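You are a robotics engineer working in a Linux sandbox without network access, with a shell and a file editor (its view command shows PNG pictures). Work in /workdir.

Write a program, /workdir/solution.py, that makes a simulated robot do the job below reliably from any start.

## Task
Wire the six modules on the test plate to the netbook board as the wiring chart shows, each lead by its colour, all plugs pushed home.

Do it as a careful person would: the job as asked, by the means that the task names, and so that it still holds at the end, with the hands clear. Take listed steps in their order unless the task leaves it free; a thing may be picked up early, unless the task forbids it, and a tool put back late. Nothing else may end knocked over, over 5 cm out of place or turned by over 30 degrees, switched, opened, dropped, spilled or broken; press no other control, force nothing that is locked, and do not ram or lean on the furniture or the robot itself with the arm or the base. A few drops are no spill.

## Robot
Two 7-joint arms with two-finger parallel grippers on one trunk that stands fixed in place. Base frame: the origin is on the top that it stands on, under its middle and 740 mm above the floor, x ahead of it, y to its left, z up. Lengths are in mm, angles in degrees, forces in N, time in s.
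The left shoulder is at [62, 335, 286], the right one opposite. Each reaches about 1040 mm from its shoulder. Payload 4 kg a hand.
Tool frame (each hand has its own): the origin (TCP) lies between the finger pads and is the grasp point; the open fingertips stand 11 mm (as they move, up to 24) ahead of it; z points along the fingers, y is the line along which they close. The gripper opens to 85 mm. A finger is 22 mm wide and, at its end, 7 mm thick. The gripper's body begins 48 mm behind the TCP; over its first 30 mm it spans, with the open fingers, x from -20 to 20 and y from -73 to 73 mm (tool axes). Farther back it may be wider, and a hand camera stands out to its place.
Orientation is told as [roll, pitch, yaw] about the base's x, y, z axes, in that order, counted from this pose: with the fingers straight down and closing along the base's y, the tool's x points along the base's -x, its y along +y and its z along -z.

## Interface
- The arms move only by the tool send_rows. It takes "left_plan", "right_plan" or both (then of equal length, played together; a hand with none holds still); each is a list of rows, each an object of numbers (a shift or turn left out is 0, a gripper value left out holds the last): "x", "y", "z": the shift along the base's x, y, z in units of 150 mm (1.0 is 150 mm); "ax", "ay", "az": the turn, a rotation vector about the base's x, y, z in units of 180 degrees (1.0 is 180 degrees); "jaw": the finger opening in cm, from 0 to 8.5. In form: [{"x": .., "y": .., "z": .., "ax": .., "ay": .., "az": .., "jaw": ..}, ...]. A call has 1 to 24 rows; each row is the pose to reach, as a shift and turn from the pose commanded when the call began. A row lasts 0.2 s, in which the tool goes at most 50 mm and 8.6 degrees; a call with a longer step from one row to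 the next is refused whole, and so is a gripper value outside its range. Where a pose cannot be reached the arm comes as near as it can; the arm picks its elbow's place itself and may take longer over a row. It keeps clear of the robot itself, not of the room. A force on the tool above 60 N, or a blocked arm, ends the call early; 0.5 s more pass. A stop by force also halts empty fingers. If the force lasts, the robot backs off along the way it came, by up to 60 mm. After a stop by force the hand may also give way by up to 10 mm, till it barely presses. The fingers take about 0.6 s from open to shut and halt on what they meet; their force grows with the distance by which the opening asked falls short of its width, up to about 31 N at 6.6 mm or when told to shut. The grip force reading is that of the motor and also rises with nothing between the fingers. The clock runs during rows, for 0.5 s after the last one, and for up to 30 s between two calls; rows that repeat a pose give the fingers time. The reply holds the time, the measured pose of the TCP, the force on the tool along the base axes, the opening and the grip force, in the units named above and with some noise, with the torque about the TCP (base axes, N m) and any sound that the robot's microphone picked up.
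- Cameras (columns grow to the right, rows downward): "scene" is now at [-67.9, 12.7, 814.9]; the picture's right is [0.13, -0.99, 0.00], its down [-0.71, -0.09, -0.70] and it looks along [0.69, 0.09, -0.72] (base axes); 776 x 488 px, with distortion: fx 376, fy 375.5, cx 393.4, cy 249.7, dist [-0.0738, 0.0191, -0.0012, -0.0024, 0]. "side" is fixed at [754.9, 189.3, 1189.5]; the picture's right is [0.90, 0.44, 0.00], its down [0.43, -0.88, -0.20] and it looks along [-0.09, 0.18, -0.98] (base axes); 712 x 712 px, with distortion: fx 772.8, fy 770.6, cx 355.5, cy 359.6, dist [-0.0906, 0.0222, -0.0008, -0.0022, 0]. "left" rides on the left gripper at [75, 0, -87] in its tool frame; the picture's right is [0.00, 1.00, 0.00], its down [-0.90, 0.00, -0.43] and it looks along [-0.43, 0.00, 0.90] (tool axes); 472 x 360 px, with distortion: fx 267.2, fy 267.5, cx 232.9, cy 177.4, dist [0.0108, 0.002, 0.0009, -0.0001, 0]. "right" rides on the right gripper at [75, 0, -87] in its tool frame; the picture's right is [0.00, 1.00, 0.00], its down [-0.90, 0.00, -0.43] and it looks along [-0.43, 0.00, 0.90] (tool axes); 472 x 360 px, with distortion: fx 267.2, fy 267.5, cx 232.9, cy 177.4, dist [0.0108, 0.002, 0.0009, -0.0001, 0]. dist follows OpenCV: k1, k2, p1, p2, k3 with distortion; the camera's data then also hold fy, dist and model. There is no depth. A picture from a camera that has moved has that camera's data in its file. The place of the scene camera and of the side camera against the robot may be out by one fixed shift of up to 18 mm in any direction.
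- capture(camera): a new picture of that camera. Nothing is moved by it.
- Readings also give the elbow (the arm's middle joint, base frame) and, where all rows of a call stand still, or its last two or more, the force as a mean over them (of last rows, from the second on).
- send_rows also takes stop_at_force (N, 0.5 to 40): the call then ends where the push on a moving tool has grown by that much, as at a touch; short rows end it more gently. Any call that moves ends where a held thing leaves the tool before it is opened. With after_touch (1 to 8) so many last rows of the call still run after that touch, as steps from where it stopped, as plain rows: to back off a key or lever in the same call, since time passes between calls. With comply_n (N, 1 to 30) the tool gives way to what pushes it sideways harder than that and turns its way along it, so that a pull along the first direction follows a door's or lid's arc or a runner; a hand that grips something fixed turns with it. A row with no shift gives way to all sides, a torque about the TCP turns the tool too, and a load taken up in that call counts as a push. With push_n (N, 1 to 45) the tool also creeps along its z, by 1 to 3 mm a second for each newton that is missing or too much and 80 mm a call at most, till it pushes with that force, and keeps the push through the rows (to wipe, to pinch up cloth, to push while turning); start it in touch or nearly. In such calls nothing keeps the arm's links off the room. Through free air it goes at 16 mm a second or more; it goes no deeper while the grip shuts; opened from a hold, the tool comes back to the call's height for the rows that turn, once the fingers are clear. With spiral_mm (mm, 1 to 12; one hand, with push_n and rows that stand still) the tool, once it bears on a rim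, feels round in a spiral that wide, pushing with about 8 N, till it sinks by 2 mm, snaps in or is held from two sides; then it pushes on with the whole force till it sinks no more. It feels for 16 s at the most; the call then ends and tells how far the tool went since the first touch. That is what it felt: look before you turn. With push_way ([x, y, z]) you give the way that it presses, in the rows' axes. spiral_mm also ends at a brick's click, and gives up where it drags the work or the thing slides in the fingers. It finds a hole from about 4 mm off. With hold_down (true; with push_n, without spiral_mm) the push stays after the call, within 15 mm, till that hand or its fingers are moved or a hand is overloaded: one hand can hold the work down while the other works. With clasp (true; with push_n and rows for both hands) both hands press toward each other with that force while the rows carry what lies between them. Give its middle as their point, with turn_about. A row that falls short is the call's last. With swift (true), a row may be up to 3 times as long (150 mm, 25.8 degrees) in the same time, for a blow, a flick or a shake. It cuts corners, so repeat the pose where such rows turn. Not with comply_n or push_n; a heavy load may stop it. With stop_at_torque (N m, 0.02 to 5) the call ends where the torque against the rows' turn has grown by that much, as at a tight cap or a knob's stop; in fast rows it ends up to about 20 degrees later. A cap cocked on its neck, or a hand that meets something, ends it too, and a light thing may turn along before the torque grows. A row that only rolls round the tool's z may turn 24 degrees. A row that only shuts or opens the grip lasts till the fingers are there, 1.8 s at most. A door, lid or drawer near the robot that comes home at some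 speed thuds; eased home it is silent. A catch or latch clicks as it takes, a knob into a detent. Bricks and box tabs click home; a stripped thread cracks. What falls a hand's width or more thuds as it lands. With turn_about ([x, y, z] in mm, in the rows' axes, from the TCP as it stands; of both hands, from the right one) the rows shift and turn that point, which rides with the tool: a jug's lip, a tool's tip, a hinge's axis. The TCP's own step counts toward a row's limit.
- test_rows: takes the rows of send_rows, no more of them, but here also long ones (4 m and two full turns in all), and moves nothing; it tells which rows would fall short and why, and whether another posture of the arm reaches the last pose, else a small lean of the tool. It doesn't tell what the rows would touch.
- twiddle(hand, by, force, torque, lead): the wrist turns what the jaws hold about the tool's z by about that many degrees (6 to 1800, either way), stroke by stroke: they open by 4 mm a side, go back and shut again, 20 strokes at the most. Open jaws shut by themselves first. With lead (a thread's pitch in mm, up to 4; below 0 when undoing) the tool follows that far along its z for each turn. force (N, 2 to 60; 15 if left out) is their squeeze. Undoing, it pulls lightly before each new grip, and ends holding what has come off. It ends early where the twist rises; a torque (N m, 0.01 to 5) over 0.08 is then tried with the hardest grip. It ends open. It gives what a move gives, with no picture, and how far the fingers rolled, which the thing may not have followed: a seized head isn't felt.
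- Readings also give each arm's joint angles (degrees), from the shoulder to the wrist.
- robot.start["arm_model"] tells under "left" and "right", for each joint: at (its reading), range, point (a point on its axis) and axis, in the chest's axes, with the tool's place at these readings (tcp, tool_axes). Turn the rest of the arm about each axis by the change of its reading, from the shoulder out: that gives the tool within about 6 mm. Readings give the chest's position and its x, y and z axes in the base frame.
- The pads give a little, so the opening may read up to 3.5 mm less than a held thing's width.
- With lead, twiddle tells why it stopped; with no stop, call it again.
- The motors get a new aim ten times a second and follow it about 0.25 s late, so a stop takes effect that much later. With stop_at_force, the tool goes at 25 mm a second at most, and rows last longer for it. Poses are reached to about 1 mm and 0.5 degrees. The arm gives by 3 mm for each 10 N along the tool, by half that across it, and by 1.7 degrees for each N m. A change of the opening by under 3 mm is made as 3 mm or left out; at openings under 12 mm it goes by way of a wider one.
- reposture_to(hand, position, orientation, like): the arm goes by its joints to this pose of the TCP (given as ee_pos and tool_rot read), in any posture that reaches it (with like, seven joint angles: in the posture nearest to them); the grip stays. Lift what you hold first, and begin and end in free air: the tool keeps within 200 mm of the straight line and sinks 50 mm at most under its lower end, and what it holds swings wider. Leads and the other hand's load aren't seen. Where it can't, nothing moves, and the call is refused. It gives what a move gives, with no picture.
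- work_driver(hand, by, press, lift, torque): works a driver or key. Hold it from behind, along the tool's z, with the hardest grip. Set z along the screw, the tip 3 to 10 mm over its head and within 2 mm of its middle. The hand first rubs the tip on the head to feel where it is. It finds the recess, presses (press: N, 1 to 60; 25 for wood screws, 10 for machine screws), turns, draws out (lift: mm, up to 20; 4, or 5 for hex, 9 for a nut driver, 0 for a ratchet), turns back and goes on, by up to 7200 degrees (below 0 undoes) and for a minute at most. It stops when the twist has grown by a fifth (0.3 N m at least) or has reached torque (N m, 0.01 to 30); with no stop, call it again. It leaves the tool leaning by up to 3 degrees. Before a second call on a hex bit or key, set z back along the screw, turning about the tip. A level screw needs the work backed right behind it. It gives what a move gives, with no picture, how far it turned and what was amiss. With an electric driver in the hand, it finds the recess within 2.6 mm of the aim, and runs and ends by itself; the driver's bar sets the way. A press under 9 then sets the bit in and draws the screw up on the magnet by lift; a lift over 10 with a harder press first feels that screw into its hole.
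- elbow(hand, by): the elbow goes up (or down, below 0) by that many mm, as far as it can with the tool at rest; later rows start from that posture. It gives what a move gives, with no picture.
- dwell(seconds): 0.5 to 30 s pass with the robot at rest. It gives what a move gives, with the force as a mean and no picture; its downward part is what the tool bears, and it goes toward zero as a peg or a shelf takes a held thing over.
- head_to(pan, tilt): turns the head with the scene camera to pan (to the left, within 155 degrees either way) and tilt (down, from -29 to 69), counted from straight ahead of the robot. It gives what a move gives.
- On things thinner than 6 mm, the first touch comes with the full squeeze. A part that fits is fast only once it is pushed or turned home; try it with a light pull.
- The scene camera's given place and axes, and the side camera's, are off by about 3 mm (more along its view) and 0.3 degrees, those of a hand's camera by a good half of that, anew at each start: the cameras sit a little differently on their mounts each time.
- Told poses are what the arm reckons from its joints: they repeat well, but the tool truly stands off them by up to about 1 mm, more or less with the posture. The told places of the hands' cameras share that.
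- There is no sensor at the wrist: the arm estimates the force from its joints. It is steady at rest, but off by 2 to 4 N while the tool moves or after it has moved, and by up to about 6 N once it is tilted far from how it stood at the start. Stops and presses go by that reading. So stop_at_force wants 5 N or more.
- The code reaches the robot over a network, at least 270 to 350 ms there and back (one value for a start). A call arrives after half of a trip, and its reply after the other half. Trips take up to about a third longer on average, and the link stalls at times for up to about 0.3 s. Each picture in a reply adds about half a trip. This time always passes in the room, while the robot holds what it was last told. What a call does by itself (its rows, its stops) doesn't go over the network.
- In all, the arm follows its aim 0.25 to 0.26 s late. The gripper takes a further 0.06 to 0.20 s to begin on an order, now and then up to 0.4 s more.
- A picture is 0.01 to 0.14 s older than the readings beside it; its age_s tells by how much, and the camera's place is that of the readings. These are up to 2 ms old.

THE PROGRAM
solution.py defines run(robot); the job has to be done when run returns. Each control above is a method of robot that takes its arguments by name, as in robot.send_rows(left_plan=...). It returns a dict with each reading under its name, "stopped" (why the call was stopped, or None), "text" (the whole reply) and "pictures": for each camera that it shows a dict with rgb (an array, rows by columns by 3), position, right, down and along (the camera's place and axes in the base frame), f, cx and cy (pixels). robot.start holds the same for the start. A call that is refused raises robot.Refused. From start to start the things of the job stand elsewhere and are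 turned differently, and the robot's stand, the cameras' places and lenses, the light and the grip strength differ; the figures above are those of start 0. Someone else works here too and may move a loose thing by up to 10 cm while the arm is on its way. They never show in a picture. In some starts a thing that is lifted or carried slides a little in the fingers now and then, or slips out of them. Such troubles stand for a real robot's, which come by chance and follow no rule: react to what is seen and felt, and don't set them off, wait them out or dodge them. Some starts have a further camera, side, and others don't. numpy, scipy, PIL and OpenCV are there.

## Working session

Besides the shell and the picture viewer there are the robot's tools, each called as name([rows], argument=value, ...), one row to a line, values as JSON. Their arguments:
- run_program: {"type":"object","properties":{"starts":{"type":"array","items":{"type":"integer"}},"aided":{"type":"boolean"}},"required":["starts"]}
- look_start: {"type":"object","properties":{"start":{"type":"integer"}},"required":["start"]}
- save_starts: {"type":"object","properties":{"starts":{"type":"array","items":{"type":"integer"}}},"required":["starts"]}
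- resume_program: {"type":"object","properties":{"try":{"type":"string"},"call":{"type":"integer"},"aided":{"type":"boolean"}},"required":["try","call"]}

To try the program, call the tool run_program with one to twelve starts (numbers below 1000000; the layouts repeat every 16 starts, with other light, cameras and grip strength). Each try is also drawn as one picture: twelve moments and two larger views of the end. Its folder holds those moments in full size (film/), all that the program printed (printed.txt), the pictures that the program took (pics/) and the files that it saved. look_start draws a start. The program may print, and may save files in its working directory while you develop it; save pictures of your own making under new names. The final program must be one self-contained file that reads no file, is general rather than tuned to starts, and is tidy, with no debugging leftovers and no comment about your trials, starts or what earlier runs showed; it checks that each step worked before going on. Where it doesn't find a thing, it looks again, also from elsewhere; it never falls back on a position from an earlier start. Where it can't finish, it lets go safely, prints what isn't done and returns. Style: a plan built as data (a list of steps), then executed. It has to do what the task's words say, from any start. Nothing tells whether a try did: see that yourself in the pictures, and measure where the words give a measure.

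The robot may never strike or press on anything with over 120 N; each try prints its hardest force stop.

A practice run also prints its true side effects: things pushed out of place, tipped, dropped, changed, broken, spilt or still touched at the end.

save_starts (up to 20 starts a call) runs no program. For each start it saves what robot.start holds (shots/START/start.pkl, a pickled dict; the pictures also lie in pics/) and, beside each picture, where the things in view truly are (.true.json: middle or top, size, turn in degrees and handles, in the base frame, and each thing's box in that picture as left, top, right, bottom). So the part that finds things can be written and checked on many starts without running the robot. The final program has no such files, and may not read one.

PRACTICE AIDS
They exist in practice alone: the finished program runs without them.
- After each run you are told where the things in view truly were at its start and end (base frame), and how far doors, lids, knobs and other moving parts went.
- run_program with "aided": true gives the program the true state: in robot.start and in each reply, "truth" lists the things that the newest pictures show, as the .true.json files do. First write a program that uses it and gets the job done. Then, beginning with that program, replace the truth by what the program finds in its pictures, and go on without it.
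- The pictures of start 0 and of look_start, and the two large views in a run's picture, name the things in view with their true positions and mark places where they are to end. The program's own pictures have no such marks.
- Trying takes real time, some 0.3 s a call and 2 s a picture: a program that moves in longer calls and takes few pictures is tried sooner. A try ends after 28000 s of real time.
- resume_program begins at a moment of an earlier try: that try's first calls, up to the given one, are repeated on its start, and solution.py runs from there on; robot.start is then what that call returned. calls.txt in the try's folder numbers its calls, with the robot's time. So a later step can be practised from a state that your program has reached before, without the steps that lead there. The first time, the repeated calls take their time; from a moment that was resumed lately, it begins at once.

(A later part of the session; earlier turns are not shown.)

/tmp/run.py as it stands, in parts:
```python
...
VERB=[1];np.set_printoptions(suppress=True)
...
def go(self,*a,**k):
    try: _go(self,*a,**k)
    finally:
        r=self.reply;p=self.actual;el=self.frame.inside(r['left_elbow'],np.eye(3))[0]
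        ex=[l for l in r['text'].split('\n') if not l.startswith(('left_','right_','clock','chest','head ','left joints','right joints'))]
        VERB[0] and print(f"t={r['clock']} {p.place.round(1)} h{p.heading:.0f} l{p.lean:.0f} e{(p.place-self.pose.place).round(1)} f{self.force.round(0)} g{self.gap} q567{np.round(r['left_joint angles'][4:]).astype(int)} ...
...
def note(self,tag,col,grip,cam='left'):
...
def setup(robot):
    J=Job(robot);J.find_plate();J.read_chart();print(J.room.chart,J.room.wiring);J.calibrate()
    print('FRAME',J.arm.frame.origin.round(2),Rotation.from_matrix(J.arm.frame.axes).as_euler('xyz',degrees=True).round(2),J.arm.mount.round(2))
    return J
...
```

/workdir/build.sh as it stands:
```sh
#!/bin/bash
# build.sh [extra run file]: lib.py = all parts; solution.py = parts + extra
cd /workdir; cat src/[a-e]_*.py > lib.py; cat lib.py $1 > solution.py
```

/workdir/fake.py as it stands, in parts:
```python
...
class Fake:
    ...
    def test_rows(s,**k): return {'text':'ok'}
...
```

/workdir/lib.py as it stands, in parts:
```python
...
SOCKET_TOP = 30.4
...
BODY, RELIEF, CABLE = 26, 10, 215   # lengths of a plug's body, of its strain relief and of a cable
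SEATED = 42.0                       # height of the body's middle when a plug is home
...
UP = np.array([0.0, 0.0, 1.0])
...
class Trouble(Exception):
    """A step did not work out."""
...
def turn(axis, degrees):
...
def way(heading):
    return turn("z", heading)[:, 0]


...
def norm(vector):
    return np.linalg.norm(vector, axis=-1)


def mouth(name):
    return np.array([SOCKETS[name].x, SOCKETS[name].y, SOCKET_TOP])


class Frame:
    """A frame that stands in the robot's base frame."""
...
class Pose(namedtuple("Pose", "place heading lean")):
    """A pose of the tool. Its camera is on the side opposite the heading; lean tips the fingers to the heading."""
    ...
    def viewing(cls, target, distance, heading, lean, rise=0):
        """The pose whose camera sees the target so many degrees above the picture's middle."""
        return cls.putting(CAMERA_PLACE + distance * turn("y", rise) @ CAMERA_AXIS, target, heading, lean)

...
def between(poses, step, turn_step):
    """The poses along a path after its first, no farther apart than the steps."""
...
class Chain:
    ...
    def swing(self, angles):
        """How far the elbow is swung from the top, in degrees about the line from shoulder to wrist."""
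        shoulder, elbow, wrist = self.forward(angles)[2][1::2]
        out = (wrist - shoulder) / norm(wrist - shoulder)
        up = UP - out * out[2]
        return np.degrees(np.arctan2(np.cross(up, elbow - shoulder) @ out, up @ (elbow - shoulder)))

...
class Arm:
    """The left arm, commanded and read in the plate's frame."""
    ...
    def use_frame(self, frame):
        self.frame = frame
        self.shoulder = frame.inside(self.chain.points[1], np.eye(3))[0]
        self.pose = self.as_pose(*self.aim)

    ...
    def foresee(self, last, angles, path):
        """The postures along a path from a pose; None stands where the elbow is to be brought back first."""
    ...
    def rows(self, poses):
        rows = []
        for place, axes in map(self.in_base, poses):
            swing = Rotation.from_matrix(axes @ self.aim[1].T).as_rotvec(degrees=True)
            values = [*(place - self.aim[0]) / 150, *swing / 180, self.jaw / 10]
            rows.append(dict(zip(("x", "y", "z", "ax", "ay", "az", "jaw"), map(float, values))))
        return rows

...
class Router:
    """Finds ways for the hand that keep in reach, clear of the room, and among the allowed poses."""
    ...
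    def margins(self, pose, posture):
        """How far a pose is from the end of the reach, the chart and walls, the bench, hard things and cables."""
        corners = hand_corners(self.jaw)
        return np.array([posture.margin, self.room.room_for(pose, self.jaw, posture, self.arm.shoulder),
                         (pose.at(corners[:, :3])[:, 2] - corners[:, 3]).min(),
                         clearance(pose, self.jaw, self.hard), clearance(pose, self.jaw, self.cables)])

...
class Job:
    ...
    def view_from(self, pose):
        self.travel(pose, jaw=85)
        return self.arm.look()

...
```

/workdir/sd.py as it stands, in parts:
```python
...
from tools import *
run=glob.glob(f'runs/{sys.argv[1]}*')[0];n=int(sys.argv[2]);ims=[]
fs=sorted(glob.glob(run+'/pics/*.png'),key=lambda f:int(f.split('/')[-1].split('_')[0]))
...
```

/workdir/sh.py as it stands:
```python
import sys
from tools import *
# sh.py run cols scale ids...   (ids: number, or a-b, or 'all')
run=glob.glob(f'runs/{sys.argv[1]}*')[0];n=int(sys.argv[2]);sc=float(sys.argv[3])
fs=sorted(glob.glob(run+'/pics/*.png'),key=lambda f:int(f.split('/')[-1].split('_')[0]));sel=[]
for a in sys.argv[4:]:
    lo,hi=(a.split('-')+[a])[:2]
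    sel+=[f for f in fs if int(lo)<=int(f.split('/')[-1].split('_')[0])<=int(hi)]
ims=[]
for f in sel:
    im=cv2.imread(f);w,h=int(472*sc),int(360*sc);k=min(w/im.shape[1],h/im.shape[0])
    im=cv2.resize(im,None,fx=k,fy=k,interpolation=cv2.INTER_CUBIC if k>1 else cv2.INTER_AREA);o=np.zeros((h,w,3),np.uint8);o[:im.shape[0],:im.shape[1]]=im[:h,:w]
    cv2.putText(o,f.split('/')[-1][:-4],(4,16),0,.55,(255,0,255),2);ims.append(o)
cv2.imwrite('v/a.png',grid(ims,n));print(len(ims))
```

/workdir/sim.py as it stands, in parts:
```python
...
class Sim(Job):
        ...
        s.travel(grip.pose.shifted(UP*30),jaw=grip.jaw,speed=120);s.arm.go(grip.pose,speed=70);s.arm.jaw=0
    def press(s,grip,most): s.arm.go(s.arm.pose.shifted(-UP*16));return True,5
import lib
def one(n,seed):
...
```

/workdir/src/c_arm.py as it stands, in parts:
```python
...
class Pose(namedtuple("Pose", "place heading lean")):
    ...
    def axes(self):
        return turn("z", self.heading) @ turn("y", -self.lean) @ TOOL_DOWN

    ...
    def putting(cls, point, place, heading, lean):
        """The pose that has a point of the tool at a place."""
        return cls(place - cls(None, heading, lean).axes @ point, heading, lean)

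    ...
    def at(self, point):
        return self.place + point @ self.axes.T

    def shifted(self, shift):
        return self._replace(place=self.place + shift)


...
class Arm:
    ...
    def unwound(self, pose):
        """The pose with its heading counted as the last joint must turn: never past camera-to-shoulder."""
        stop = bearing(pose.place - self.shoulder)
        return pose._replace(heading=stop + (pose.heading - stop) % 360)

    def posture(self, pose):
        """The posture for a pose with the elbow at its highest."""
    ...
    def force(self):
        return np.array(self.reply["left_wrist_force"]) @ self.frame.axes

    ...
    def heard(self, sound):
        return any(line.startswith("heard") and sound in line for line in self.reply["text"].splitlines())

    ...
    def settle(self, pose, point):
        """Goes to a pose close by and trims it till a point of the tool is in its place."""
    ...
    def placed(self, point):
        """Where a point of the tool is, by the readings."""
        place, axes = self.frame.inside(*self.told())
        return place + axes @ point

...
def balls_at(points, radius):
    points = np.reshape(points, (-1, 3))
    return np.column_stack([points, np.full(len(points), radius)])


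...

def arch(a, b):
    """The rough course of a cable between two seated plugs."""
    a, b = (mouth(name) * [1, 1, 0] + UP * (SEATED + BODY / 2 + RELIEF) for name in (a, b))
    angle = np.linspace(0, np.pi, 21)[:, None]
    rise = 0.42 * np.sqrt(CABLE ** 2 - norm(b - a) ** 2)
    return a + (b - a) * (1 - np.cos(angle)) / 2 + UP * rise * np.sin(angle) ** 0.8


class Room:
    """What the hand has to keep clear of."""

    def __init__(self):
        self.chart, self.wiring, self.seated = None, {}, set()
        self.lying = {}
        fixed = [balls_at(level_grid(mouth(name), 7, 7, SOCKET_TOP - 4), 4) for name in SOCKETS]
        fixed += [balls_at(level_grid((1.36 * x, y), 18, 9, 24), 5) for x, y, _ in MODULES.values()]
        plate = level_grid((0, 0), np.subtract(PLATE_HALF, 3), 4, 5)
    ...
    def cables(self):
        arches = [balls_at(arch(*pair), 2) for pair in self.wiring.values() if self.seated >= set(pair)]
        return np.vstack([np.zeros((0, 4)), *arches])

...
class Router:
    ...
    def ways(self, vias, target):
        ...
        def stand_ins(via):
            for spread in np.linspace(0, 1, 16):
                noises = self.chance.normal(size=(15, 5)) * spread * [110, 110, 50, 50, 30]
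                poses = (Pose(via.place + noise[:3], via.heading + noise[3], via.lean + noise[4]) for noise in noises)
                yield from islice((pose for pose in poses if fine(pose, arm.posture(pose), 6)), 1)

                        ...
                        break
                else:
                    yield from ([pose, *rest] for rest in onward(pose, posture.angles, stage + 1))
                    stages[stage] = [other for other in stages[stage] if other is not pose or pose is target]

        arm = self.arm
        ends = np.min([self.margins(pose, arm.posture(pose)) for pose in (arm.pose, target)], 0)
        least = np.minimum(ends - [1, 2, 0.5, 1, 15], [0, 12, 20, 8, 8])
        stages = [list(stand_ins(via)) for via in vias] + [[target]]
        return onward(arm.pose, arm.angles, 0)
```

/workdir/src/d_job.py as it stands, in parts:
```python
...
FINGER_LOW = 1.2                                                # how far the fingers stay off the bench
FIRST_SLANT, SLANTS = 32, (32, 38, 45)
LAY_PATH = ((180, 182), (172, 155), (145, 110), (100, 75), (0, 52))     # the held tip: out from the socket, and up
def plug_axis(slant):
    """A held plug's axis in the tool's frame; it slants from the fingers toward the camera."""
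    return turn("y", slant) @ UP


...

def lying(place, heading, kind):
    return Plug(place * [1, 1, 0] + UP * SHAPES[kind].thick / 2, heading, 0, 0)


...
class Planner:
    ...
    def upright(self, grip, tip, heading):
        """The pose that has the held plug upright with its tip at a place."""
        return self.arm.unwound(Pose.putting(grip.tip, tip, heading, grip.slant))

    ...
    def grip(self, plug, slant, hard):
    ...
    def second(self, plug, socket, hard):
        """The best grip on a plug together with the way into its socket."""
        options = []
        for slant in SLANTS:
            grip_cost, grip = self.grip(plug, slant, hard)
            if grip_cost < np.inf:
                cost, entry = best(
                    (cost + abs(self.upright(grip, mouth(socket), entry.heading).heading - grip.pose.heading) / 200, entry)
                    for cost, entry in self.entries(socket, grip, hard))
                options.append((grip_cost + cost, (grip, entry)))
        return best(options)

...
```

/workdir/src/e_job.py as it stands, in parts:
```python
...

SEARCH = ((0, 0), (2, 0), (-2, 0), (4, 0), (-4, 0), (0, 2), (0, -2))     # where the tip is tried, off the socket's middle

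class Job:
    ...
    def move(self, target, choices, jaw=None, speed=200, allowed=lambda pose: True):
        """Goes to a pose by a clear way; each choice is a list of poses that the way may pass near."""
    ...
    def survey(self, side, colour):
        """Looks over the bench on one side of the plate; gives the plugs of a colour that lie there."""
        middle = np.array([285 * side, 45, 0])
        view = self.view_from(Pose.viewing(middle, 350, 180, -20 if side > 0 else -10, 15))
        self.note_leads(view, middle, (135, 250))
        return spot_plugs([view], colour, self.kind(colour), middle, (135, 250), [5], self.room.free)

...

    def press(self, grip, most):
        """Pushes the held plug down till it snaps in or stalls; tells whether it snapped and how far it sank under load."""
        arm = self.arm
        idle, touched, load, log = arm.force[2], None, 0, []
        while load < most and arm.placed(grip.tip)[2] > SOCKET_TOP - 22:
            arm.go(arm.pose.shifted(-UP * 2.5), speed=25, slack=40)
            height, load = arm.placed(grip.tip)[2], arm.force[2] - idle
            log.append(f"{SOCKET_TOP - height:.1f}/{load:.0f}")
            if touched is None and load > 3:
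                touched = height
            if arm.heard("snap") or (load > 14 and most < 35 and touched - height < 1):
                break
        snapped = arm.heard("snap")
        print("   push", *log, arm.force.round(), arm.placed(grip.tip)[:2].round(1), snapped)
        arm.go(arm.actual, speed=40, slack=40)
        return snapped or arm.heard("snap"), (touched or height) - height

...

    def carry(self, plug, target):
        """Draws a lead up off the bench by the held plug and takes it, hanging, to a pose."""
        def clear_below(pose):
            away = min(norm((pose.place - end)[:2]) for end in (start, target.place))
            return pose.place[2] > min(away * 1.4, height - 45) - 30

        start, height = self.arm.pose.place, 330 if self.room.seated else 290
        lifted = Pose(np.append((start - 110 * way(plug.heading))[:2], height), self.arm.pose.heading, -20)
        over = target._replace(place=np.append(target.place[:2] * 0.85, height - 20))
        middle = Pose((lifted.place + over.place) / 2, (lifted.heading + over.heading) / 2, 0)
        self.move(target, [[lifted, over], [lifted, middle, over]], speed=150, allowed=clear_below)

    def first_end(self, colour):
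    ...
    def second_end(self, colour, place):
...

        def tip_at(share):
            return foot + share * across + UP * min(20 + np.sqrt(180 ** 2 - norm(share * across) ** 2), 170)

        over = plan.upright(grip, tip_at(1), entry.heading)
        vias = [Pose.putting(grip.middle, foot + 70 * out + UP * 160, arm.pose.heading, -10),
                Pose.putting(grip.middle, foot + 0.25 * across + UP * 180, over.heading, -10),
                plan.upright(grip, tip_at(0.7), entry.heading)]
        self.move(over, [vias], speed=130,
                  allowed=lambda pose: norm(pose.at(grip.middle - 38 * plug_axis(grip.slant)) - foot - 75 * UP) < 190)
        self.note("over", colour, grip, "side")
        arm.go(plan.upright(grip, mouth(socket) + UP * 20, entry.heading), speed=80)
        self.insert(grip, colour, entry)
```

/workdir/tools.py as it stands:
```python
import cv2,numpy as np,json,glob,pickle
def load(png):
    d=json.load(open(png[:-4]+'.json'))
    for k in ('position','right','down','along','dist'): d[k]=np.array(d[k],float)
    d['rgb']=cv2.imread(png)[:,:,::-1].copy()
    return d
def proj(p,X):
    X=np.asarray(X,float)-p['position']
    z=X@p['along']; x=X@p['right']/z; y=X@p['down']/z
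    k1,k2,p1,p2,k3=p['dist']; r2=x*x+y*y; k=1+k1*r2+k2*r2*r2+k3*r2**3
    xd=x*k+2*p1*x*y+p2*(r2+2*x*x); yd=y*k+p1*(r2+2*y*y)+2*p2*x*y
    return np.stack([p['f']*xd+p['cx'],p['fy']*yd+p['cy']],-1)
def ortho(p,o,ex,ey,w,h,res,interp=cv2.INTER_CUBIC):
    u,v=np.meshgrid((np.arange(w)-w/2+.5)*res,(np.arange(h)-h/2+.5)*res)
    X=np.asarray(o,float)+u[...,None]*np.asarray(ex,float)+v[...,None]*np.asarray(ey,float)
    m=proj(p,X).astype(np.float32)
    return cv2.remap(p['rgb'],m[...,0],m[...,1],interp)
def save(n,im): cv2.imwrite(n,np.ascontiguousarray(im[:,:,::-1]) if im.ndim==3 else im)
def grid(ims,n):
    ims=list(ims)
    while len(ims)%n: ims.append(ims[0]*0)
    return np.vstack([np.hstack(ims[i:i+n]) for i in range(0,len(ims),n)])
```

View /workdir/runs/018_start1/film.png

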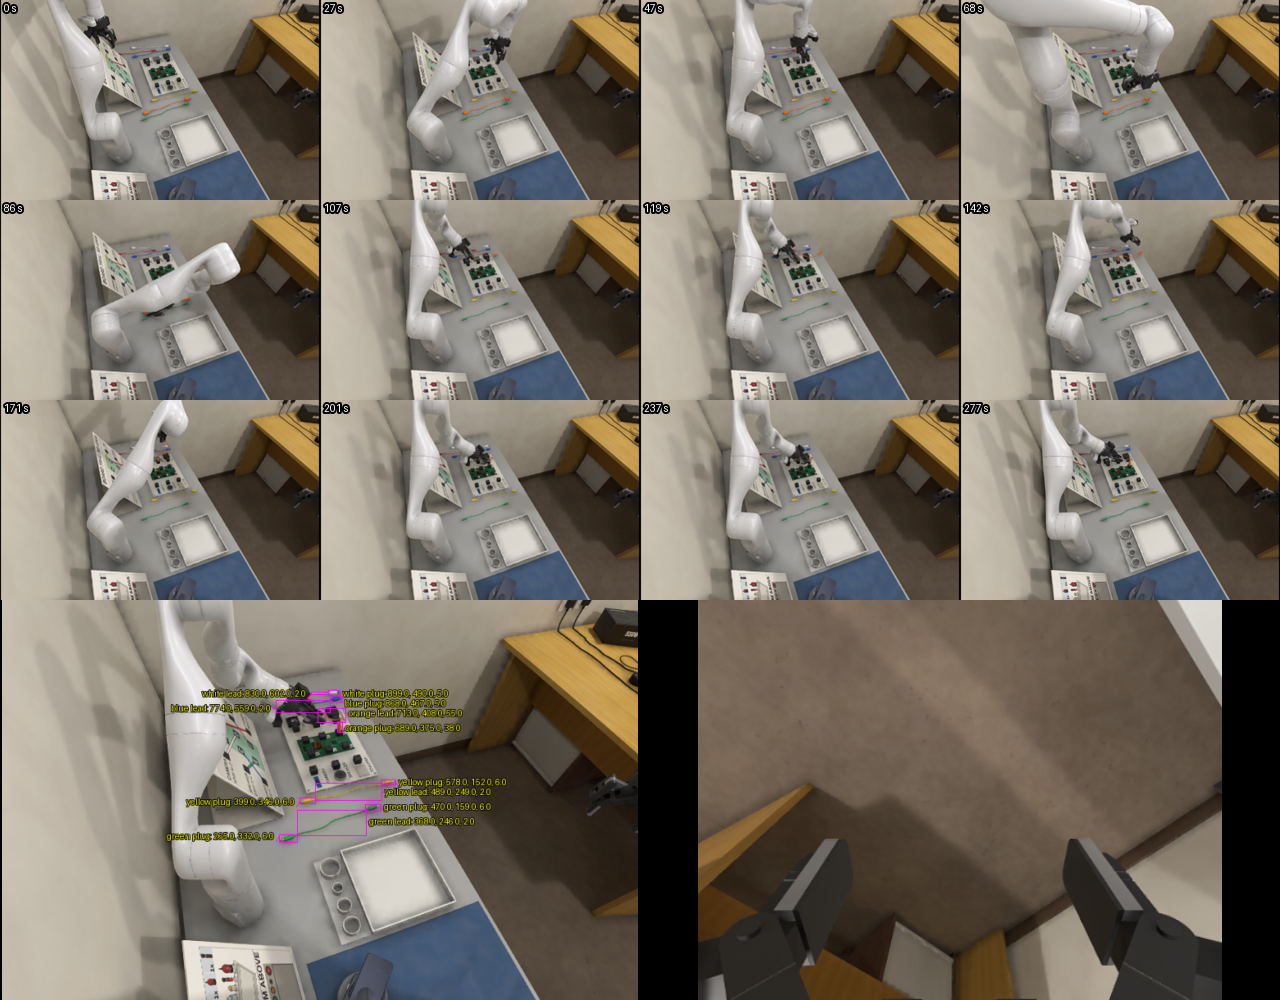

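```bash
cd /workdir && cat >> dev.py <<'EOF'
def resumed(robot,frame=((624.42,394.02,-.31),45.02),mount=(-0.22,0.02,0.99,-0.27,-0.07,0.02),chart=(-13,207,1.25)):
    if 'arm_model' not in robot.start: robot.start['arm_model']=MODEL;robot.start['chest position']=CHEST
    J=Job(robot);arm=J.arm;arm.use_frame(Frame(frame[0],turn('z',frame[1])));arm.mount=np.array(mount);arm.jaw=min(85,arm.gap) if robot.start['left_grasp_force']<10 else 0
    J.room.chart=np.array(chart);J.room.wiring={'red': ('CHARGER', 'B'), 'orange': ('DRIVE', 'F'), 'yellow': ('FAN', 'A'), 'green': ('SPEAKER', 'E'), 'blue': ('TOUCHPAD', 'C'), 'white': ('CAMERA','D')}
    return J
def can_follow(self,poses):
    for coarseness in (1, 1.5, 2.5, 4):
        path = list(between([self.pose, *poses], 80 * coarseness, 25 * coarseness))
        if len(path) <= 24:
            t=self.robot.test_rows(left_plan=self.rows(path))["text"]
            if 'short' in t: print('TEST',[(p.place.round().tolist(),round(p.heading),round(p.lean)) for p in [self.pose,*poses]],t[:500])
            return "short" not in t
    return False
Arm.can_follow=can_follow
EOF
python3 - <<'EOF'
import pickle
s=pickle.load(open('/workdir/shots/1/start.pkl','rb'))
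open('/workdir/dev.py','a').write(f"MODEL={s['arm_model']!r}\nCHEST={list(s['chest position'])!r}\n")
EOF
tail -2 dev.py | cut -c1-200
cat > e5.py <<'EOF'
def run(robot):
    print([k for k in robot.start]); J=resumed(robot);J.room.seated={'DRIVE','F'}
    try: J.view_from(Pose.viewing(UP*60,330,120,15,10))
    except Trouble as e: print(e)
    for h,l in ((270,20),(180,20),(225,-10)):
        J.view_from(Pose.viewing(np.array([60,-30,60]),260,h,l,10))
EOF
cat dev.py e5.py > /tmp/run.py; ./build.sh /tmp/run.py
```

```text
MODEL={'left': {'at': [-31.05, 22.71, 11.12, 82.15, -4.42, 75.54, -137.55], 'range': [[-175.0, 175.0], [-126.0, 126.0], [-175.0, 175.0], [2.0, 145.0], [-175.0, 175.0], [-117.0, 117.0], [-175.0, 175.0]
CHEST=[-0.4, 0.4, 285.9]
```

resume_program(try="018_start1", call=184, aided=true)

```text
start 1: the program crashed; ended at 283 s after 16 calls; force stops 0; side effects: none; picture: runs/019_start1/film.png
truly, at the start (base frame, mm): white lead middle [830.0, 602.0, 2.0]; white plug middle [899.0, 490.0, 5.0], turned 32.0 degrees; white plug middle [760.0, 714.0, 5.0], turned 32.0 degrees; green lead middle [368.0, 246.0, 2.0]; green plug middle [470.0, 159.0, 6.0], turned 50.0 degrees; green plug middle [265.0, 332.0, 6.0], turned 50.0 degrees; blue lead middle [774.0, 559.0, 2.0]; blue plug middle [868.0, 467.0, 5.0], turned 46.0 degrees; blue plug middle [680.0, 650.0, 5.0], turned 46.0 degrees; yellow lead middle [489.0, 249.0, 2.0]; yellow plug middle [578.0, 152.0, 6.0], turned 43.0 degrees; yellow plug middle [399.0, 346.0, 6.0], turned 43.0 degrees; orange lead middle [406.0, 256.0, 2.0]; orange plug middle [505.0, 169.0, 5.0], turned 49.0 degrees; orange plug middle [306.0, 342.0, 5.0], turned 49.0 degrees; red lead middle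 [730.0, 660.0, 2.0]
truly, at the end (base frame, mm): white lead middle [830.0, 602.0, 2.0]; white plug middle [899.0, 490.0, 5.0], turned 32.0 degrees; white plug middle [760.0, 714.0, 5.0], turned 32.0 degrees; green lead middle [368.0, 246.0, 2.0]; green plug middle [470.0, 159.0, 6.0], turned 50.0 degrees; green plug middle [265.0, 332.0, 6.0], turned 50.0 degrees; blue lead middle [774.0, 559.0, 2.0]; blue plug middle [868.0, 467.0, 5.0], turned 46.0 degrees; blue plug middle [680.0, 650.0, 5.0], turned 46.0 degrees; yellow lead middle [489.0, 249.0, 2.0]; yellow plug middle [578.0, 152.0, 6.0], turned 43.0 degrees; yellow plug middle [399.0, 346.0, 6.0], turned 43.0 degrees; orange lead middle [713.0, 408.0, 55.0]; orange plug middle [689.0, 375.0, 38.0], turned -135.0 degrees; orange plug middle [695.0, 465.0, 38.0], turned 45.0 degrees; red lead middle [730.0, 660.0, 2.0]
], 270, 20), ([60.0, 21.0, 215.0], 270, 20), ([96.0, 9.0, 216.0], 177, 13), ([111.0, -30.0, 215.0], 180, 20)] left hand would fall short: row 6 (row 6: joint 4, 6 at its end (1 is at the shoulder); short by 43.0 mm and 8.0 degrees; no clear posture reaches the last pose from here; it does with the tool turned by [21.0, -21.0, 0.0] degrees about the base axes)
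TEST [([60.0, 21.0, 215.0], 270, 20), ([60.0, 21.0, 215.0], 270, 20), ([85.0, -5.0, 215.0], 225, -10), ([100.0, -38.0, 213.0], 184, 18), ([111.0, -30.0, 215.0], 180, 20)] left hand would fall short: row 6, 7 (row 6: joint 4 at its end (1 is at the shoulder); short by 11.0 mm and 16.0 degrees; no clear posture reaches the last pose from here; it does with the tool turned by [21.0, -21.0, 0.0] degrees about the base axes)
TEST [([60.0, 21.0, 215.0], 270, 20), ([60.0, 21.0, 215.0], 270, 20), ([85.0, -5.0, 215.0], 225, -10), ([128.0, -23.0, 211.0], 180, 15), ([111.0, -30.0, 215.0], 180, 20)] left hand would fall short: row 7, 8 (row 7: joint 4 at its end (1 is at the shoulder); short by 15.0 mm and 17.0 degrees; no clear posture reaches the last pose from here; it does with the tool turned by [21.0, -21.0, 0.0] degrees about the base axes)
TEST [([60.0, 21.0, 215.0], 270, 20), ([60.0, 21.0, 215.0], 270, 20), ([85.0, -5.0, 215.0], 225, -10), ([91.0, -41.0, 216.0], 179, 12), ([111.0, -30.0, 215.0], 180, 20)] left hand would fall short: row 7, 8 (row 7: joint 4 at its end (1 is at the shoulder); short by 6.0 mm and 7.0 degrees; no clear posture reaches the last pose from here; it does with the tool turned by [21.0, -21.0, 0.0] degrees about the base axes)
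Traceback (most recent call last):
  File "solution.py", line 1283, in run
    J.view_from(Pose.viewing(np.array([60,-30,60]),260,h,l,10))
    ~~~~~~~~~~~^^^^^^^^^^^^^^^^^^^^^^^^^^^^^^^^^^^^^^^^^^^^^^^^
  File "solution.py", line 1024, in view_from
    self.travel(pose, jaw=85)
    ~~~~~~~~~~~^^^^^^^^^^^^^^
  File "solution.py", line 1009, in travel
    self.move(target, [[]] * bool(direct) + [[first, last], [first, middle, last]], jaw, speed)
    ~~~~~~~~~^^^^^^^^^^^^^^^^^^^^^^^^^^^^^^^^^^^^^^^^^^^^^^^^^^^^^^^^^^^^^^^^^^^^^^^^^^^^^^^^^^
  File "solution.py", line 1001, in move
    raise Trouble("no clear way")
<run_path>.Trouble: no clear way
```

```bash
cd /workdir && python3 sh.py 019 2 1.8 1-300; head -c 1500 runs/019_start1/printed.txt
```

```text
1
['stopped', 'text', 'clock', 'left_ee_pos', 'left_tool_rot', 'left_wrist_force', 'left_moment', 'left_finger_gap', 'left_grasp_force', 'left_joint angles', 'left_elbow', 'left hand out of reach, approached as far as the arm can', 'right_ee_pos', 'right_tool_rot', 'right_wrist_force', 'right_moment', 'right_finger_gap', 'right_grasp_force', 'right_joint angles', 'right_elbow', 'chest position', 'chest axes', 'head pan, tilt', 'left hand would fall short', 'truth', 'pictures', 'arm_model']
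TEST [([33.0, 15.0, 111.0], 270, 47), ([33.0, 15.0, 190.0], 270, 47), ([33.0, -59.0, 279.0], 145, 9), ([36.0, -63.0, 280.0], 120, 15)] left hand would fall short: row 5, 6, 7, 8, 9 (row 5: joint 6 at its end (1 is at the shoulder); short by 9.0 mm and 10.0 degrees; no clear posture reaches the last pose from here; it does with the tool turned by [14.0, -26.0, -5.0] degrees about the base axes)
TEST [([33.0, 15.0, 111.0], 270, 47), ([33.0, 15.0, 190.0], 270, 47), ([-9.0, -43.0, 259.0], 134, 9), ([36.0, -63.0, 280.0], 120, 15)] left hand would fall short: row 8 (row 8: joint 6 at its end (1 is at the shoulder); short by 29.0 mm and 8.0 degrees; no clear posture reaches the last pose from here; it does with the tool turned by [14.0, -26.0, -5.0] degrees about the base axes)
TEST [([33.0, 15.0, 111.0], 270, 47), ([33.0, 15.0, 190.0], 270, 47), ([-15.0, -89.0, 243.0], 94, 3), ([36.0, -63.0, 280.0], 120, 15)] left hand would fall short: row 6, 11 (row 6: joint 6 at its end (1 is at the shoulder); s
```

View /workdir/v/a.png

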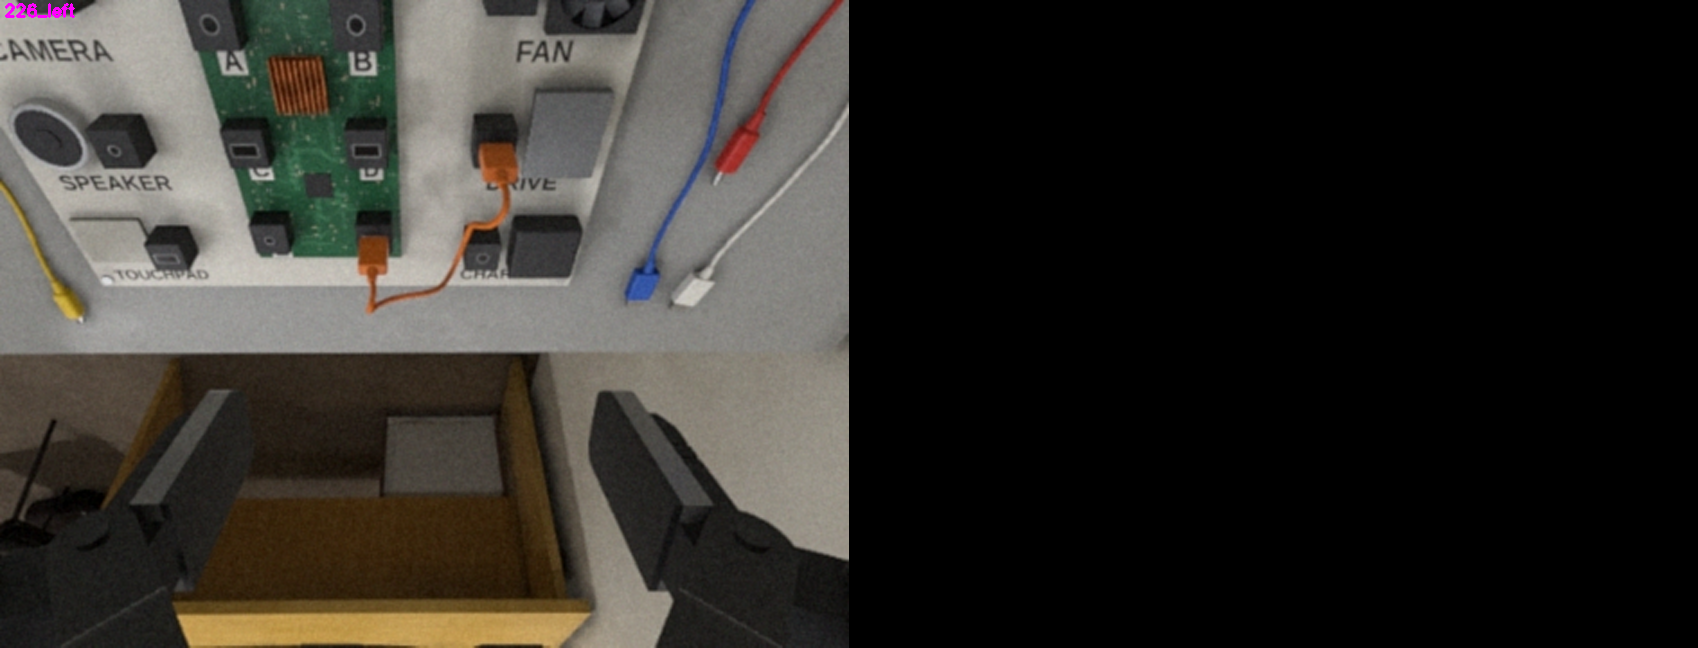

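```bash
cd /workdir && grep -n -i "reach" runs/018_start1/printed.txt | cut -c1-200 | head; sed -n 84,116p runs/018_start1/calls.txt | tr '\n' ';'; head -30 runs/018_start1/printed.txt | cut -c1-200
```

```text
84 140.6 s reposture_to;85 142.1 s send_rows;86 143.8 s reposture_to;87 145.2 s reposture_to;88 146.7 s send_rows;89 146.9 s capture;90 147.4 s test_rows;91 148.9 s send_rows;92 149.2 s capture;93 150.6 s test_rows;94 152.2 s send_rows;95 153.6 s send_rows;96 155.0 s send_rows;97 156.4 s send_rows;98 157.8 s send_rows;99 159.1 s send_rows;100 161.3 s send_rows;101 161.6 s capture;102 163.6 s send_rows;103 164.0 s test_rows;104 167.5 s send_rows;105 170.9 s send_rows;106 172.6 s reposture_to;107 174.2 s reposture_to;108 179.8 s send_rows;109 180.1 s capture;110 182.8 s send_rows;111 184.4 s send_rows;112 185.8 s send_rows;113 187.1 s send_rows;114 188.5 s send_rows;115 188.8 s capture;116 190.2 s send_rows;t=4.2 [ 11.2 306.2 320.2] h315 l0 e[-0.1  0.6  0.2] f[ 0.  0. -1.] g85.2 q567[  -4   82 -138] sw5 
t=6.9 [-30.7  20.1 320. ] h270 l-10 e[-0.7  0.1  0. ] f[-0.  0. -0.] g85.2 q567[   8   98 -132] sw-1 
t=10.2 [-59.7  85.3 275.1] h270 l-58 e[0.3 0.3 0.1] f[-2. -0.  2.] g85.2 q567[  24  118 -129] sw17 
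t=24.4 [-29.4  -0.4 260.1] h225 l-0 e[ 0.6 -0.4  0.1] f[ 1. -0. -1.] g85.2 q567[  1  78 -86] sw-1 
[-13.5 206.5   1. ] {'red': ('CHARGER', 'B'), 'orange': ('DRIVE', 'F'), 'yellow': ('FAN', 'A'), 'green': ('SPEAKER', 'E'), 'blue': ('TOUCHPAD', 'C'), 'white': ('CAMERA', 'D')}
t=27.2 [-50.2 -56.4 161.3] h270 l-15 e[-0.2 -0.5 -0.5] f[-0.  0. -0.] g85.2 q567[   1   85 -138] sw9 
t=29.5 [ 50.8  -7.5 174.2] h270 l5 e[0.8 0.1 1.2] f[ 0. -0.  0.] g85.2 q567[  -9   69 -119] sw4 
t=32.1 [ 13.   38.6 165.4] h270 l24 e[0.5 0.5 0. ] f[ 0. -0. -0.] g85.2 q567[-24  47 -98] sw-5 
TIDY 32.1 35.9 [-27.  35.  -7.  91. -24.  47. -98.] [ -2.  37.  34.  92. -51.  60. -77.] [ 0.1 -0.1 -0.2]
t=37.1 [  0.4  53.4 162.5] h270 l30 e[ 0.4 -0.  -0.4] f[ 1. -0. -1.] g85.2 q567[-58  58 -67] sw17 
t=41.5 [-56.3  -0.  162.1] h180 l-15 e[-0.4 -0.   0.3] f[-0.  1. -1.] g85.2 q567[ -6  44 -40] sw15 
t=45.8 [-29.2  19.9 172. ] h90 l-0 e[ 0.8 -0.1  0.2] f[1. 0. 0.] g85.2 q567[ 2 63 50] sw-2 
t=50.0 [ 17.5   0.1 172.1] h180 l15 e[ 0.3  0.1 -0.1] f[-1. -1. -1.] g85.2 q567[-20  92 -26] sw12 
FRAME [624.42 394.02  -0.31] [-0.01 -0.01 45.02] [-0.22  0.02  0.99 -0.27 -0.07  0.02]
===== orange 61.1
   fit orange [-261.4  184.     5. ] [94.  3. -0.] 0.034
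   grip 0.5 skew -10 lay 3.2 Lay(entry=Entry(socket='DRIVE', heading=270), trail=290, overshoot=35)
   NOTE picked [ 0.9 -0.1  0.7] tilt 90 yaw -6
   NOTE hover [0.4 0.4 1.3] tilt 0 yaw 0
   push -4.5/0 -2.0/0 0.3/0 1.3/3 2.3/6 2.8/9 3.9/11 5.7/12 8.4/11 [-2.  2. 11.] [100.   -0.1] True
   fit orange [ 156.5 -185.9    5.8] [-62.5   2.7  -1.1] 0.05
   grip 4.4 skew -10 slant 45 Entry(socket='F', heading=270)
   NOTE picked [ 1.2 -0.5  2.3] tilt 90 yaw 18
   NOTE over [1.5 0.  3.4] tilt 7 yaw -180
   NOTE hover [1.8 0.3 3.5] tilt 7 yaw -180
   push -4.7/-0 -2.0/0 -1.9/3 -1.9/8 -2.2/11 -2.1/14 [-2.  2. 14.] [ 33.1 -59.5] False
   NOTE hover [ 2.5 -0.7  3.2] tilt 9 yaw -180
   push -4.9/-0 -2.0/-1 -0.8/1 0.3/4 0.6/8 0.6/12 0.7/15 [-4.  2. 13.] [ 32.3 -61.6] False
   NOTE hover [ 2.1 -0.5  2.6] tilt 6 yaw -180
   push -4.7/0 -2.2/-0 -1.9/3 -1.9/8 -1.9/10 -1.9/15 [-2.  3. 14.] [ 33.1 -56.1] False
```

```bash
cd /workdir && cat > z.py <<'EOF'
import sys,glob,cv2,numpy as np
from tools import grid
# z.py RUN cols ids... : zoom on the in-hand region
run=glob.glob(f'runs/{sys.argv[1]}*')[0];ims=[]
for a in sys.argv[3:]:
    im=cv2.imread(f'{run}/pics/{int(a):03d}_left.png')[165:305,198:270]
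    im=cv2.resize((255*(im/255.)**.7).astype(np.uint8),None,fx=4,fy=4,interpolation=cv2.INTER_CUBIC);cv2.putText(im,a,(4,16),0,.55,(255,0,255),2);ims.append(im)
cv2.imwrite('v/a.png',grid(ims,int(sys.argv[2])))
EOF
python3 z.py 018 6 66 81 123 139 154 169; cat dbg.py | head -40; cat tools.py | head -30
```

```text
from lib import *
import tools
def overlay(v,kind,q,sc=4,r=40):
    c=v.project(q.middle).astype(int);im=cv2.copyMakeBorder(np.clip(v.rgb*1.2,0,255).astype(np.uint8),200,200,200,200,cv2.BORDER_CONSTANT)
    im=cv2.resize(im[c[1]-r+200:c[1]+r+200,c[0]-r+200:c[0]+r+200],None,fx=sc,fy=sc,interpolation=cv2.INTER_CUBIC)
    for part in plug_parts(kind,q.roll):
        px=((v.project(q.middle+part@q.axes.T)-c+r+.5)*sc-.5)
        cv2.polylines(im,[cv2.convexHull(px.round().astype(np.int32))],True,(255,0,255),1)
    return im
import cv2,numpy as np,json,glob,pickle
def load(png):
    d=json.load(open(png[:-4]+'.json'))
    for k in ('position','right','down','along','dist'): d[k]=np.array(d[k],float)
    d['rgb']=cv2.imread(png)[:,:,::-1].copy()
    return d
def proj(p,X):
    X=np.asarray(X,float)-p['position']
    z=X@p['along']; x=X@p['right']/z; y=X@p['down']/z
    k1,k2,p1,p2,k3=p['dist']; r2=x*x+y*y; k=1+k1*r2+k2*r2*r2+k3*r2**3
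    xd=x*k+2*p1*x*y+p2*(r2+2*x*x); yd=y*k+p1*(r2+2*y*y)+2*p2*x*y
    return np.stack([p['f']*xd+p['cx'],p['fy']*yd+p['cy']],-1)
def ortho(p,o,ex,ey,w,h,res,interp=cv2.INTER_CUBIC):
    u,v=np.meshgrid((np.arange(w)-w/2+.5)*res,(np.arange(h)-h/2+.5)*res)
    X=np.asarray(o,float)+u[...,None]*np.asarray(ex,float)+v[...,None]*np.asarray(ey,float)
    m=proj(p,X).astype(np.float32)
    return cv2.remap(p['rgb'],m[...,0],m[...,1],interp)
def save(n,im): cv2.imwrite(n,np.ascontiguousarray(im[:,:,::-1]) if im.ndim==3 else im)
def grid(ims,n):
    ims=list(ims)
    while len(ims)%n: ims.append(ims[0]*0)
    return np.vstack([np.hstack(ims[i:i+n]) for i in range(0,len(ims),n)])
```

View /workdir/v/a.png

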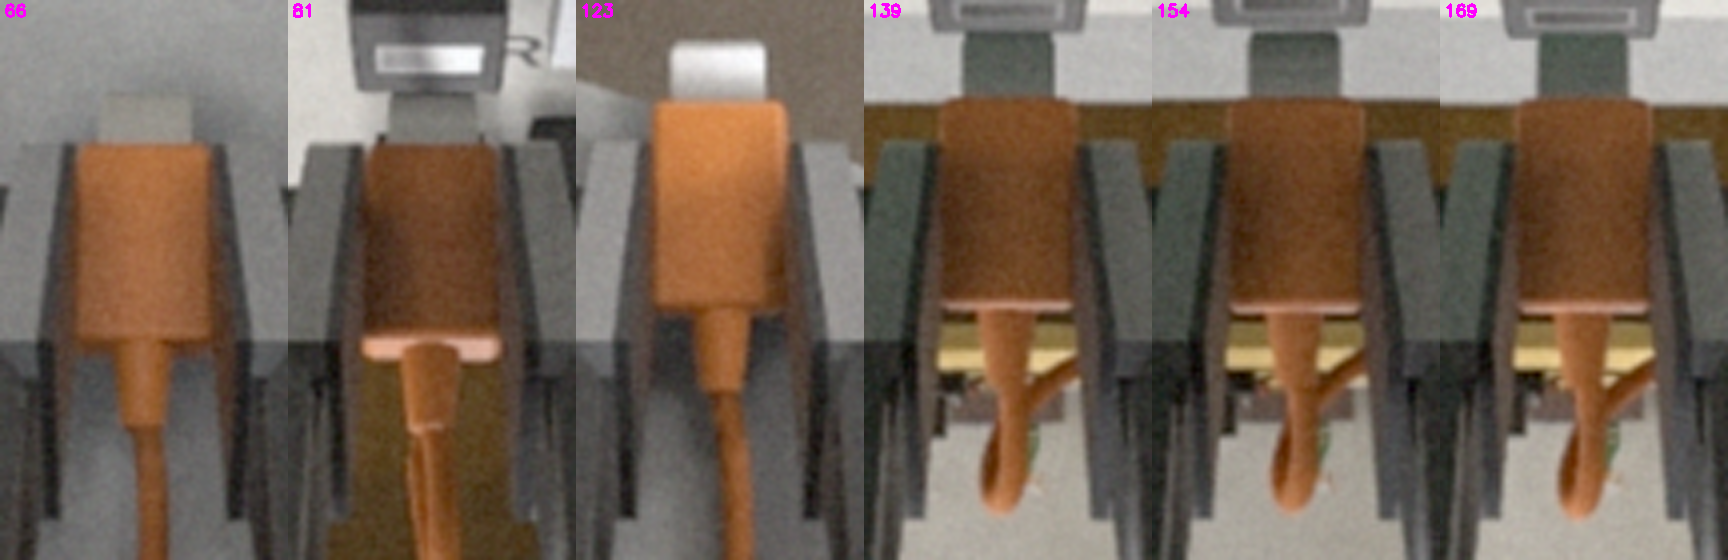

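```bash
cd /workdir
python3 - <<'EOF'
s=open('src/c_arm.py').read()
i=s.index('def arch(a, b):');j=s.index('class Room:')
s=s[:i]+'''def sag(a, b):
    """The rough course of a cable between two seated plugs: it bends over above each and sags between them."""
    share = np.linspace(0, 1, 15)[:, None]
    return (mouth(a) * (1 - share) + mouth(b) * share) * [1, 1, 0] + UP * (72 + 16 * np.cos(2 * np.pi * share))


'''+s[j:]
s=s.replace('''        arches = [balls_at(arch(*pair), 2) for pair in self.wiring.values() if self.seated >= set(pair)]
        return np.vstack([np.zeros((0, 4)), *arches])''','''        cables = [balls_at(sag(*pair), 4) for pair in self.wiring.values() if self.seated >= set(pair)]
        return np.vstack([np.zeros((0, 4)), *cables])''')
s=s.replace('''        stages = [list(stand_ins(via)) for via in vias] + [[target]]
''','''        stages = [list(stand_ins(via)) for via in vias] + [[target] * int(arm.posture(target).margin > 0)]
''')
open('src/c_arm.py','w').write(s)

s=open('src/d_job.py').read()
s=s.replace('''def lying(place''','''def cable_needed(socket, grip, pose):
    """How much cable it takes from a seated plug to the held one, with the bends at both ends."""
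    back = -pose.axes @ plug_axis(grip.slant)
    chord = pose.at(grip.middle) + back * (BODY / 2 + RELIEF) - mouth(socket) * [1, 1, 0] - UP * (SEATED + BODY / 2 + RELIEF)
    bends = np.arccos(np.array([UP, -back]) @ chord / norm(chord))
    return norm(chord) + BEND_RADIUS * (bends - np.sin(bends)).sum()


def lying(place''')
s=s.replace('''FIRST_SLANT, SLANTS''','''BEND_RADIUS = 15
FIRST_SLANT, SLANTS''')
s=s.replace("options.append((grip_cost + cost, (grip, entry)))","options.append((grip_cost + cost + (slant - SLANTS[0]) / 20, (grip, entry)))")
open('src/d_job.py','w').write(s)

s=open('src/e_job.py').read()
i=s.index('    def press(self');j=s.index('    def carry(self')
s=s[:i]+'''    def press(self, grip, leans):
        """Pushes the held plug down, rocking it to some leans where it stalls; gives its depth, or None once it snaps in."""
        arm = self.arm
        idle, square, log = arm.force[2], arm.pose.lean, []
        for lean in leans:
            arm.go(Pose.putting(grip.tip, arm.pose.at(grip.tip), arm.pose.heading, square + lean), speed=40, slack=40)
            touched = None
            while not arm.heard("snap"):
                depth, load = SOCKET_TOP - arm.placed(grip.tip)[2], arm.force[2] - idle
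                log.append(f"{depth:.1f}/{load:.0f}")
                touched = depth if touched is None and load > 3 else touched
                if depth > 22 or load > (PUSH_MOST if depth - (touched or depth) > 1 or len(leans) > 1 and lean == leans[-1] else PUSH_FEEL):
                    break
                arm.go(arm.pose.shifted(-UP * 2.5), speed=25, slack=40)
            if arm.heard("snap"):
                depth = None
                break
            log.append("|")
        print("   push", leans, *log, arm.force.round(), arm.placed(grip.tip)[:2].round(1), depth is None)
        arm.go(arm.actual, speed=40, slack=40)
        return None if arm.heard("snap") else depth

    def feel_in(self, grip, colour, entry):
        """Tries the tip round the socket's middle, and rocks it where it goes deepest, till it snaps in."""
        def attempt(spot, leans):
            aim = mouth(entry.socket) + spot[0] * way(entry.heading) + spot[1] * way(entry.heading + 90)
            arm.settle(arm.unwound(Pose.putting(grip.tip, aim + UP * 7, entry.heading, grip.slant)), grip.tip)
            self.note("hover", colour, grip)
            depth = self.press(grip, leans)
            if depth is not None:
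                arm.go(arm.pose.shifted(UP * max(depth + 5, 5)), speed=40)
            return depth

        arm, depths, rocked = self.arm, {}, set()
        for spot in SEARCH:
            depths[spot] = attempt(spot, [0])
            if depths[spot] is None:
                return
            deepest = max(depths, key=depths.get)
            if depths[deepest] > min(depths.values()) + 1.5 and deepest not in rocked:
                rocked.add(deepest)
                sense = np.sign(deepest[0]) or 1
                if attempt(deepest, [0, 4 * sense, 8 * sense, -4 * sense, -8 * sense, 0]) is None:
                    return
        raise Trouble("the plug does not go in")

    def insert(self, grip, colour, entry):
        arm = self.arm
        self.feel_in(grip, colour, entry)
        self.room.seated.add(entry.socket)
        arm.go(jaw=grip.width + 10, rest=3)
        arm.go(arm.pose.shifted(-70 * arm.pose.axes[:, 2]), speed=70)

'''+s[j:]
s=s.replace('''SEARCH = ((0, 0), (2, 0), (-2, 0), (4, 0), (-4, 0), (0, 2), (0, -2))''','''PUSH_FEEL, PUSH_MOST = 14, 40
SEARCH = ((0, 0), (3, 0), (-3, 0), (6, 0), (0, 2.5), (0, -2.5), (-6, 0))''')
i=s.index('        def tip_at(share):')
s=s[:i]+'''        def tip_at(share):
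            return foot + share * across + UP * (20 + np.sqrt(max(120 ** 2 - norm(share * across) ** 2, 35 ** 2)))

        over = plan.upright(grip, tip_at(1), entry.heading)
        vias = [Pose.putting(grip.middle, foot + 80 * out + UP * 140, arm.pose.heading, -20),
                Pose.putting(grip.middle, foot + 0.25 * across + UP * 150, over.heading, -5),
                plan.upright(grip, tip_at(0.6), entry.heading)]
        most = max(175, *(cable_needed(first, grip, pose) + 4 for pose in (arm.pose, over)))
        self.move(over, [vias], speed=130, allowed=lambda pose: cable_needed(first, grip, pose) < most)
        self.note("over", colour, grip)
        arm.go(plan.upright(grip, mouth(socket) + UP * 15, entry.heading), speed=80)
        self.insert(grip, colour, entry)
'''
open('src/e_job.py','w').write(s)
s=open('sim.py').read()
s=s.replace("def press(s,grip,most): s.arm.go(s.arm.pose.shifted(-UP*16));return True,5","def press(s,grip,leans): s.arm.go(s.arm.pose.shifted(-UP*16))")
open('sim.py','w').write(s)
EOF
cat > e4.py <<'EOF'
def run(robot):
    J=setup(robot);VERB[0]=0
    for side in (1,-1): J.survey(side,'red')
    for col in ('orange','blue','white','green','red','yellow'):
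        print('=====',col,J.arm.reply['clock'])
        place=J.first_end(col)
        J.second_end(col,place)
        J.view_from(Pose.viewing(UP*40,280,270,0,14))
EOF
./build.sh /dev/null; export OMP_NUM_THREADS=1; (timeout 550 python3 sim.py 1 0 1 2 3 & timeout 550 python3 sim.py 1 8 9 10 11; wait) 2>&1 | cut -c1-330;  cat dev.py e4.py > /tmp/run.py; ./build.sh /tmp/run.py
```

```text
0 FAIL Trouble('no clear way') move:1009 < travel:1017 < view_from:8 < measure:11 chart [ 77. 253.  -6.] == green   grip 0.0 skew 0 lay 1.5 Lay(entry=Entry(socket='SPEAKER', heading=165), trail=170, overshoot=0)
8 FAIL Trouble('no clear way') move:1009 < travel:1017 < view_from:8 < measure:11 chart [-20. 212. -13.] == green   grip 0.5 skew 10 lay 1.9 Lay(entry=Entry(socket='SPEAKER', heading=165), trail=170, overshoot=0)
9 FAIL Trouble('no clear way') move:1009 < travel:1017 < view_from:8 < measure:11 chart [ 19. 282.   8.] == green   grip 0.0 skew 0 lay 1.7 Lay(entry=Entry(socket='SPEAKER', heading=165), trail=170, overshoot=0)
1 ok 444s cpu 34 
10 ok 441s cpu 41 
2 ok 433s cpu 37 
3 FAIL Trouble('no clear way') move:1009 < travel:1017 < view_from:8 < measure:11 chart [-27. 210. -10.] == green   grip 0.5 skew 10 lay 1.9 Lay(entry=Entry(socket='SPEAKER', heading=165), trail=170, overshoot=0)
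11 ok 434s cpu 39 
```

```bash
cd /workdir && cat > why.py <<'EOF'
from sim import *
_move=Job.move
def move(self,target,choices,jaw=None,speed=200,allowed=lambda p:True):
    try: return _move(self,target,choices,jaw,speed,allowed)
    except Trouble:
        R=Router(self.arm,self.room,self.arm.jaw if jaw is None else jaw,allowed)
        for p in [self.arm.pose,*choices[-1],target]: print(p.place.round(),round(p.heading),round(p.lean),R.margins(p,self.arm.posture(p)).round(),allowed(p),file=sys.stderr)
        print(np.degrees(self.arm.angles).round(),self.arm.chain.swing(self.arm.angles).round(),file=sys.stderr)
        for p,po in self.arm.foresee(self.arm.pose,self.arm.angles,between([self.arm.pose,target],25,7)):
            if po: print('   ',R.margins(p,po).round(),np.degrees(po.angles).round(),self.arm.chain.swing(po.angles).round(),file=sys.stderr)
        raise
Sim.move=move
for n in sys.argv[2:]:
    try:
        with contextlib.redirect_stdout(io.StringIO()): one(int(n),int(sys.argv[1]))
    except Trouble: pass
EOF
OMP_NUM_THREADS=1 python3 why.py 1 0
```

```text
[-235.  -11.   84.] -4 -42 [127. 146.  69.  50.  50.] True
[-235.  -11.  190.] -4 -42 [ 81. 138. 175.  50.  50.] True
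[-233.   24.  190.] -4 -10 [168. 118. 177.  50.  50.] True
[-230.   59.  190.] -4 -42 [ 91. 126. 175.  50.  50.] True
[-230.   59.   84.] -4 -42 [142. 135.  69.  50.  50.] True
[ 12.  56.  28.  81. -41.  91. 168.] 22.0
    [ 10. 162.  69.  50.  50.] [ 11.  55.  28.  85. -40.  90. 170.] 22.0
    [ -1. 159.  69.  50.  50.] [ 10.  54.  29.  88. -39.  88. 173.] 22.0
    [ -8. 157.  69.  50.  50.] [  8.  53.  29.  91. -37.  87. 175.] 22.0
```

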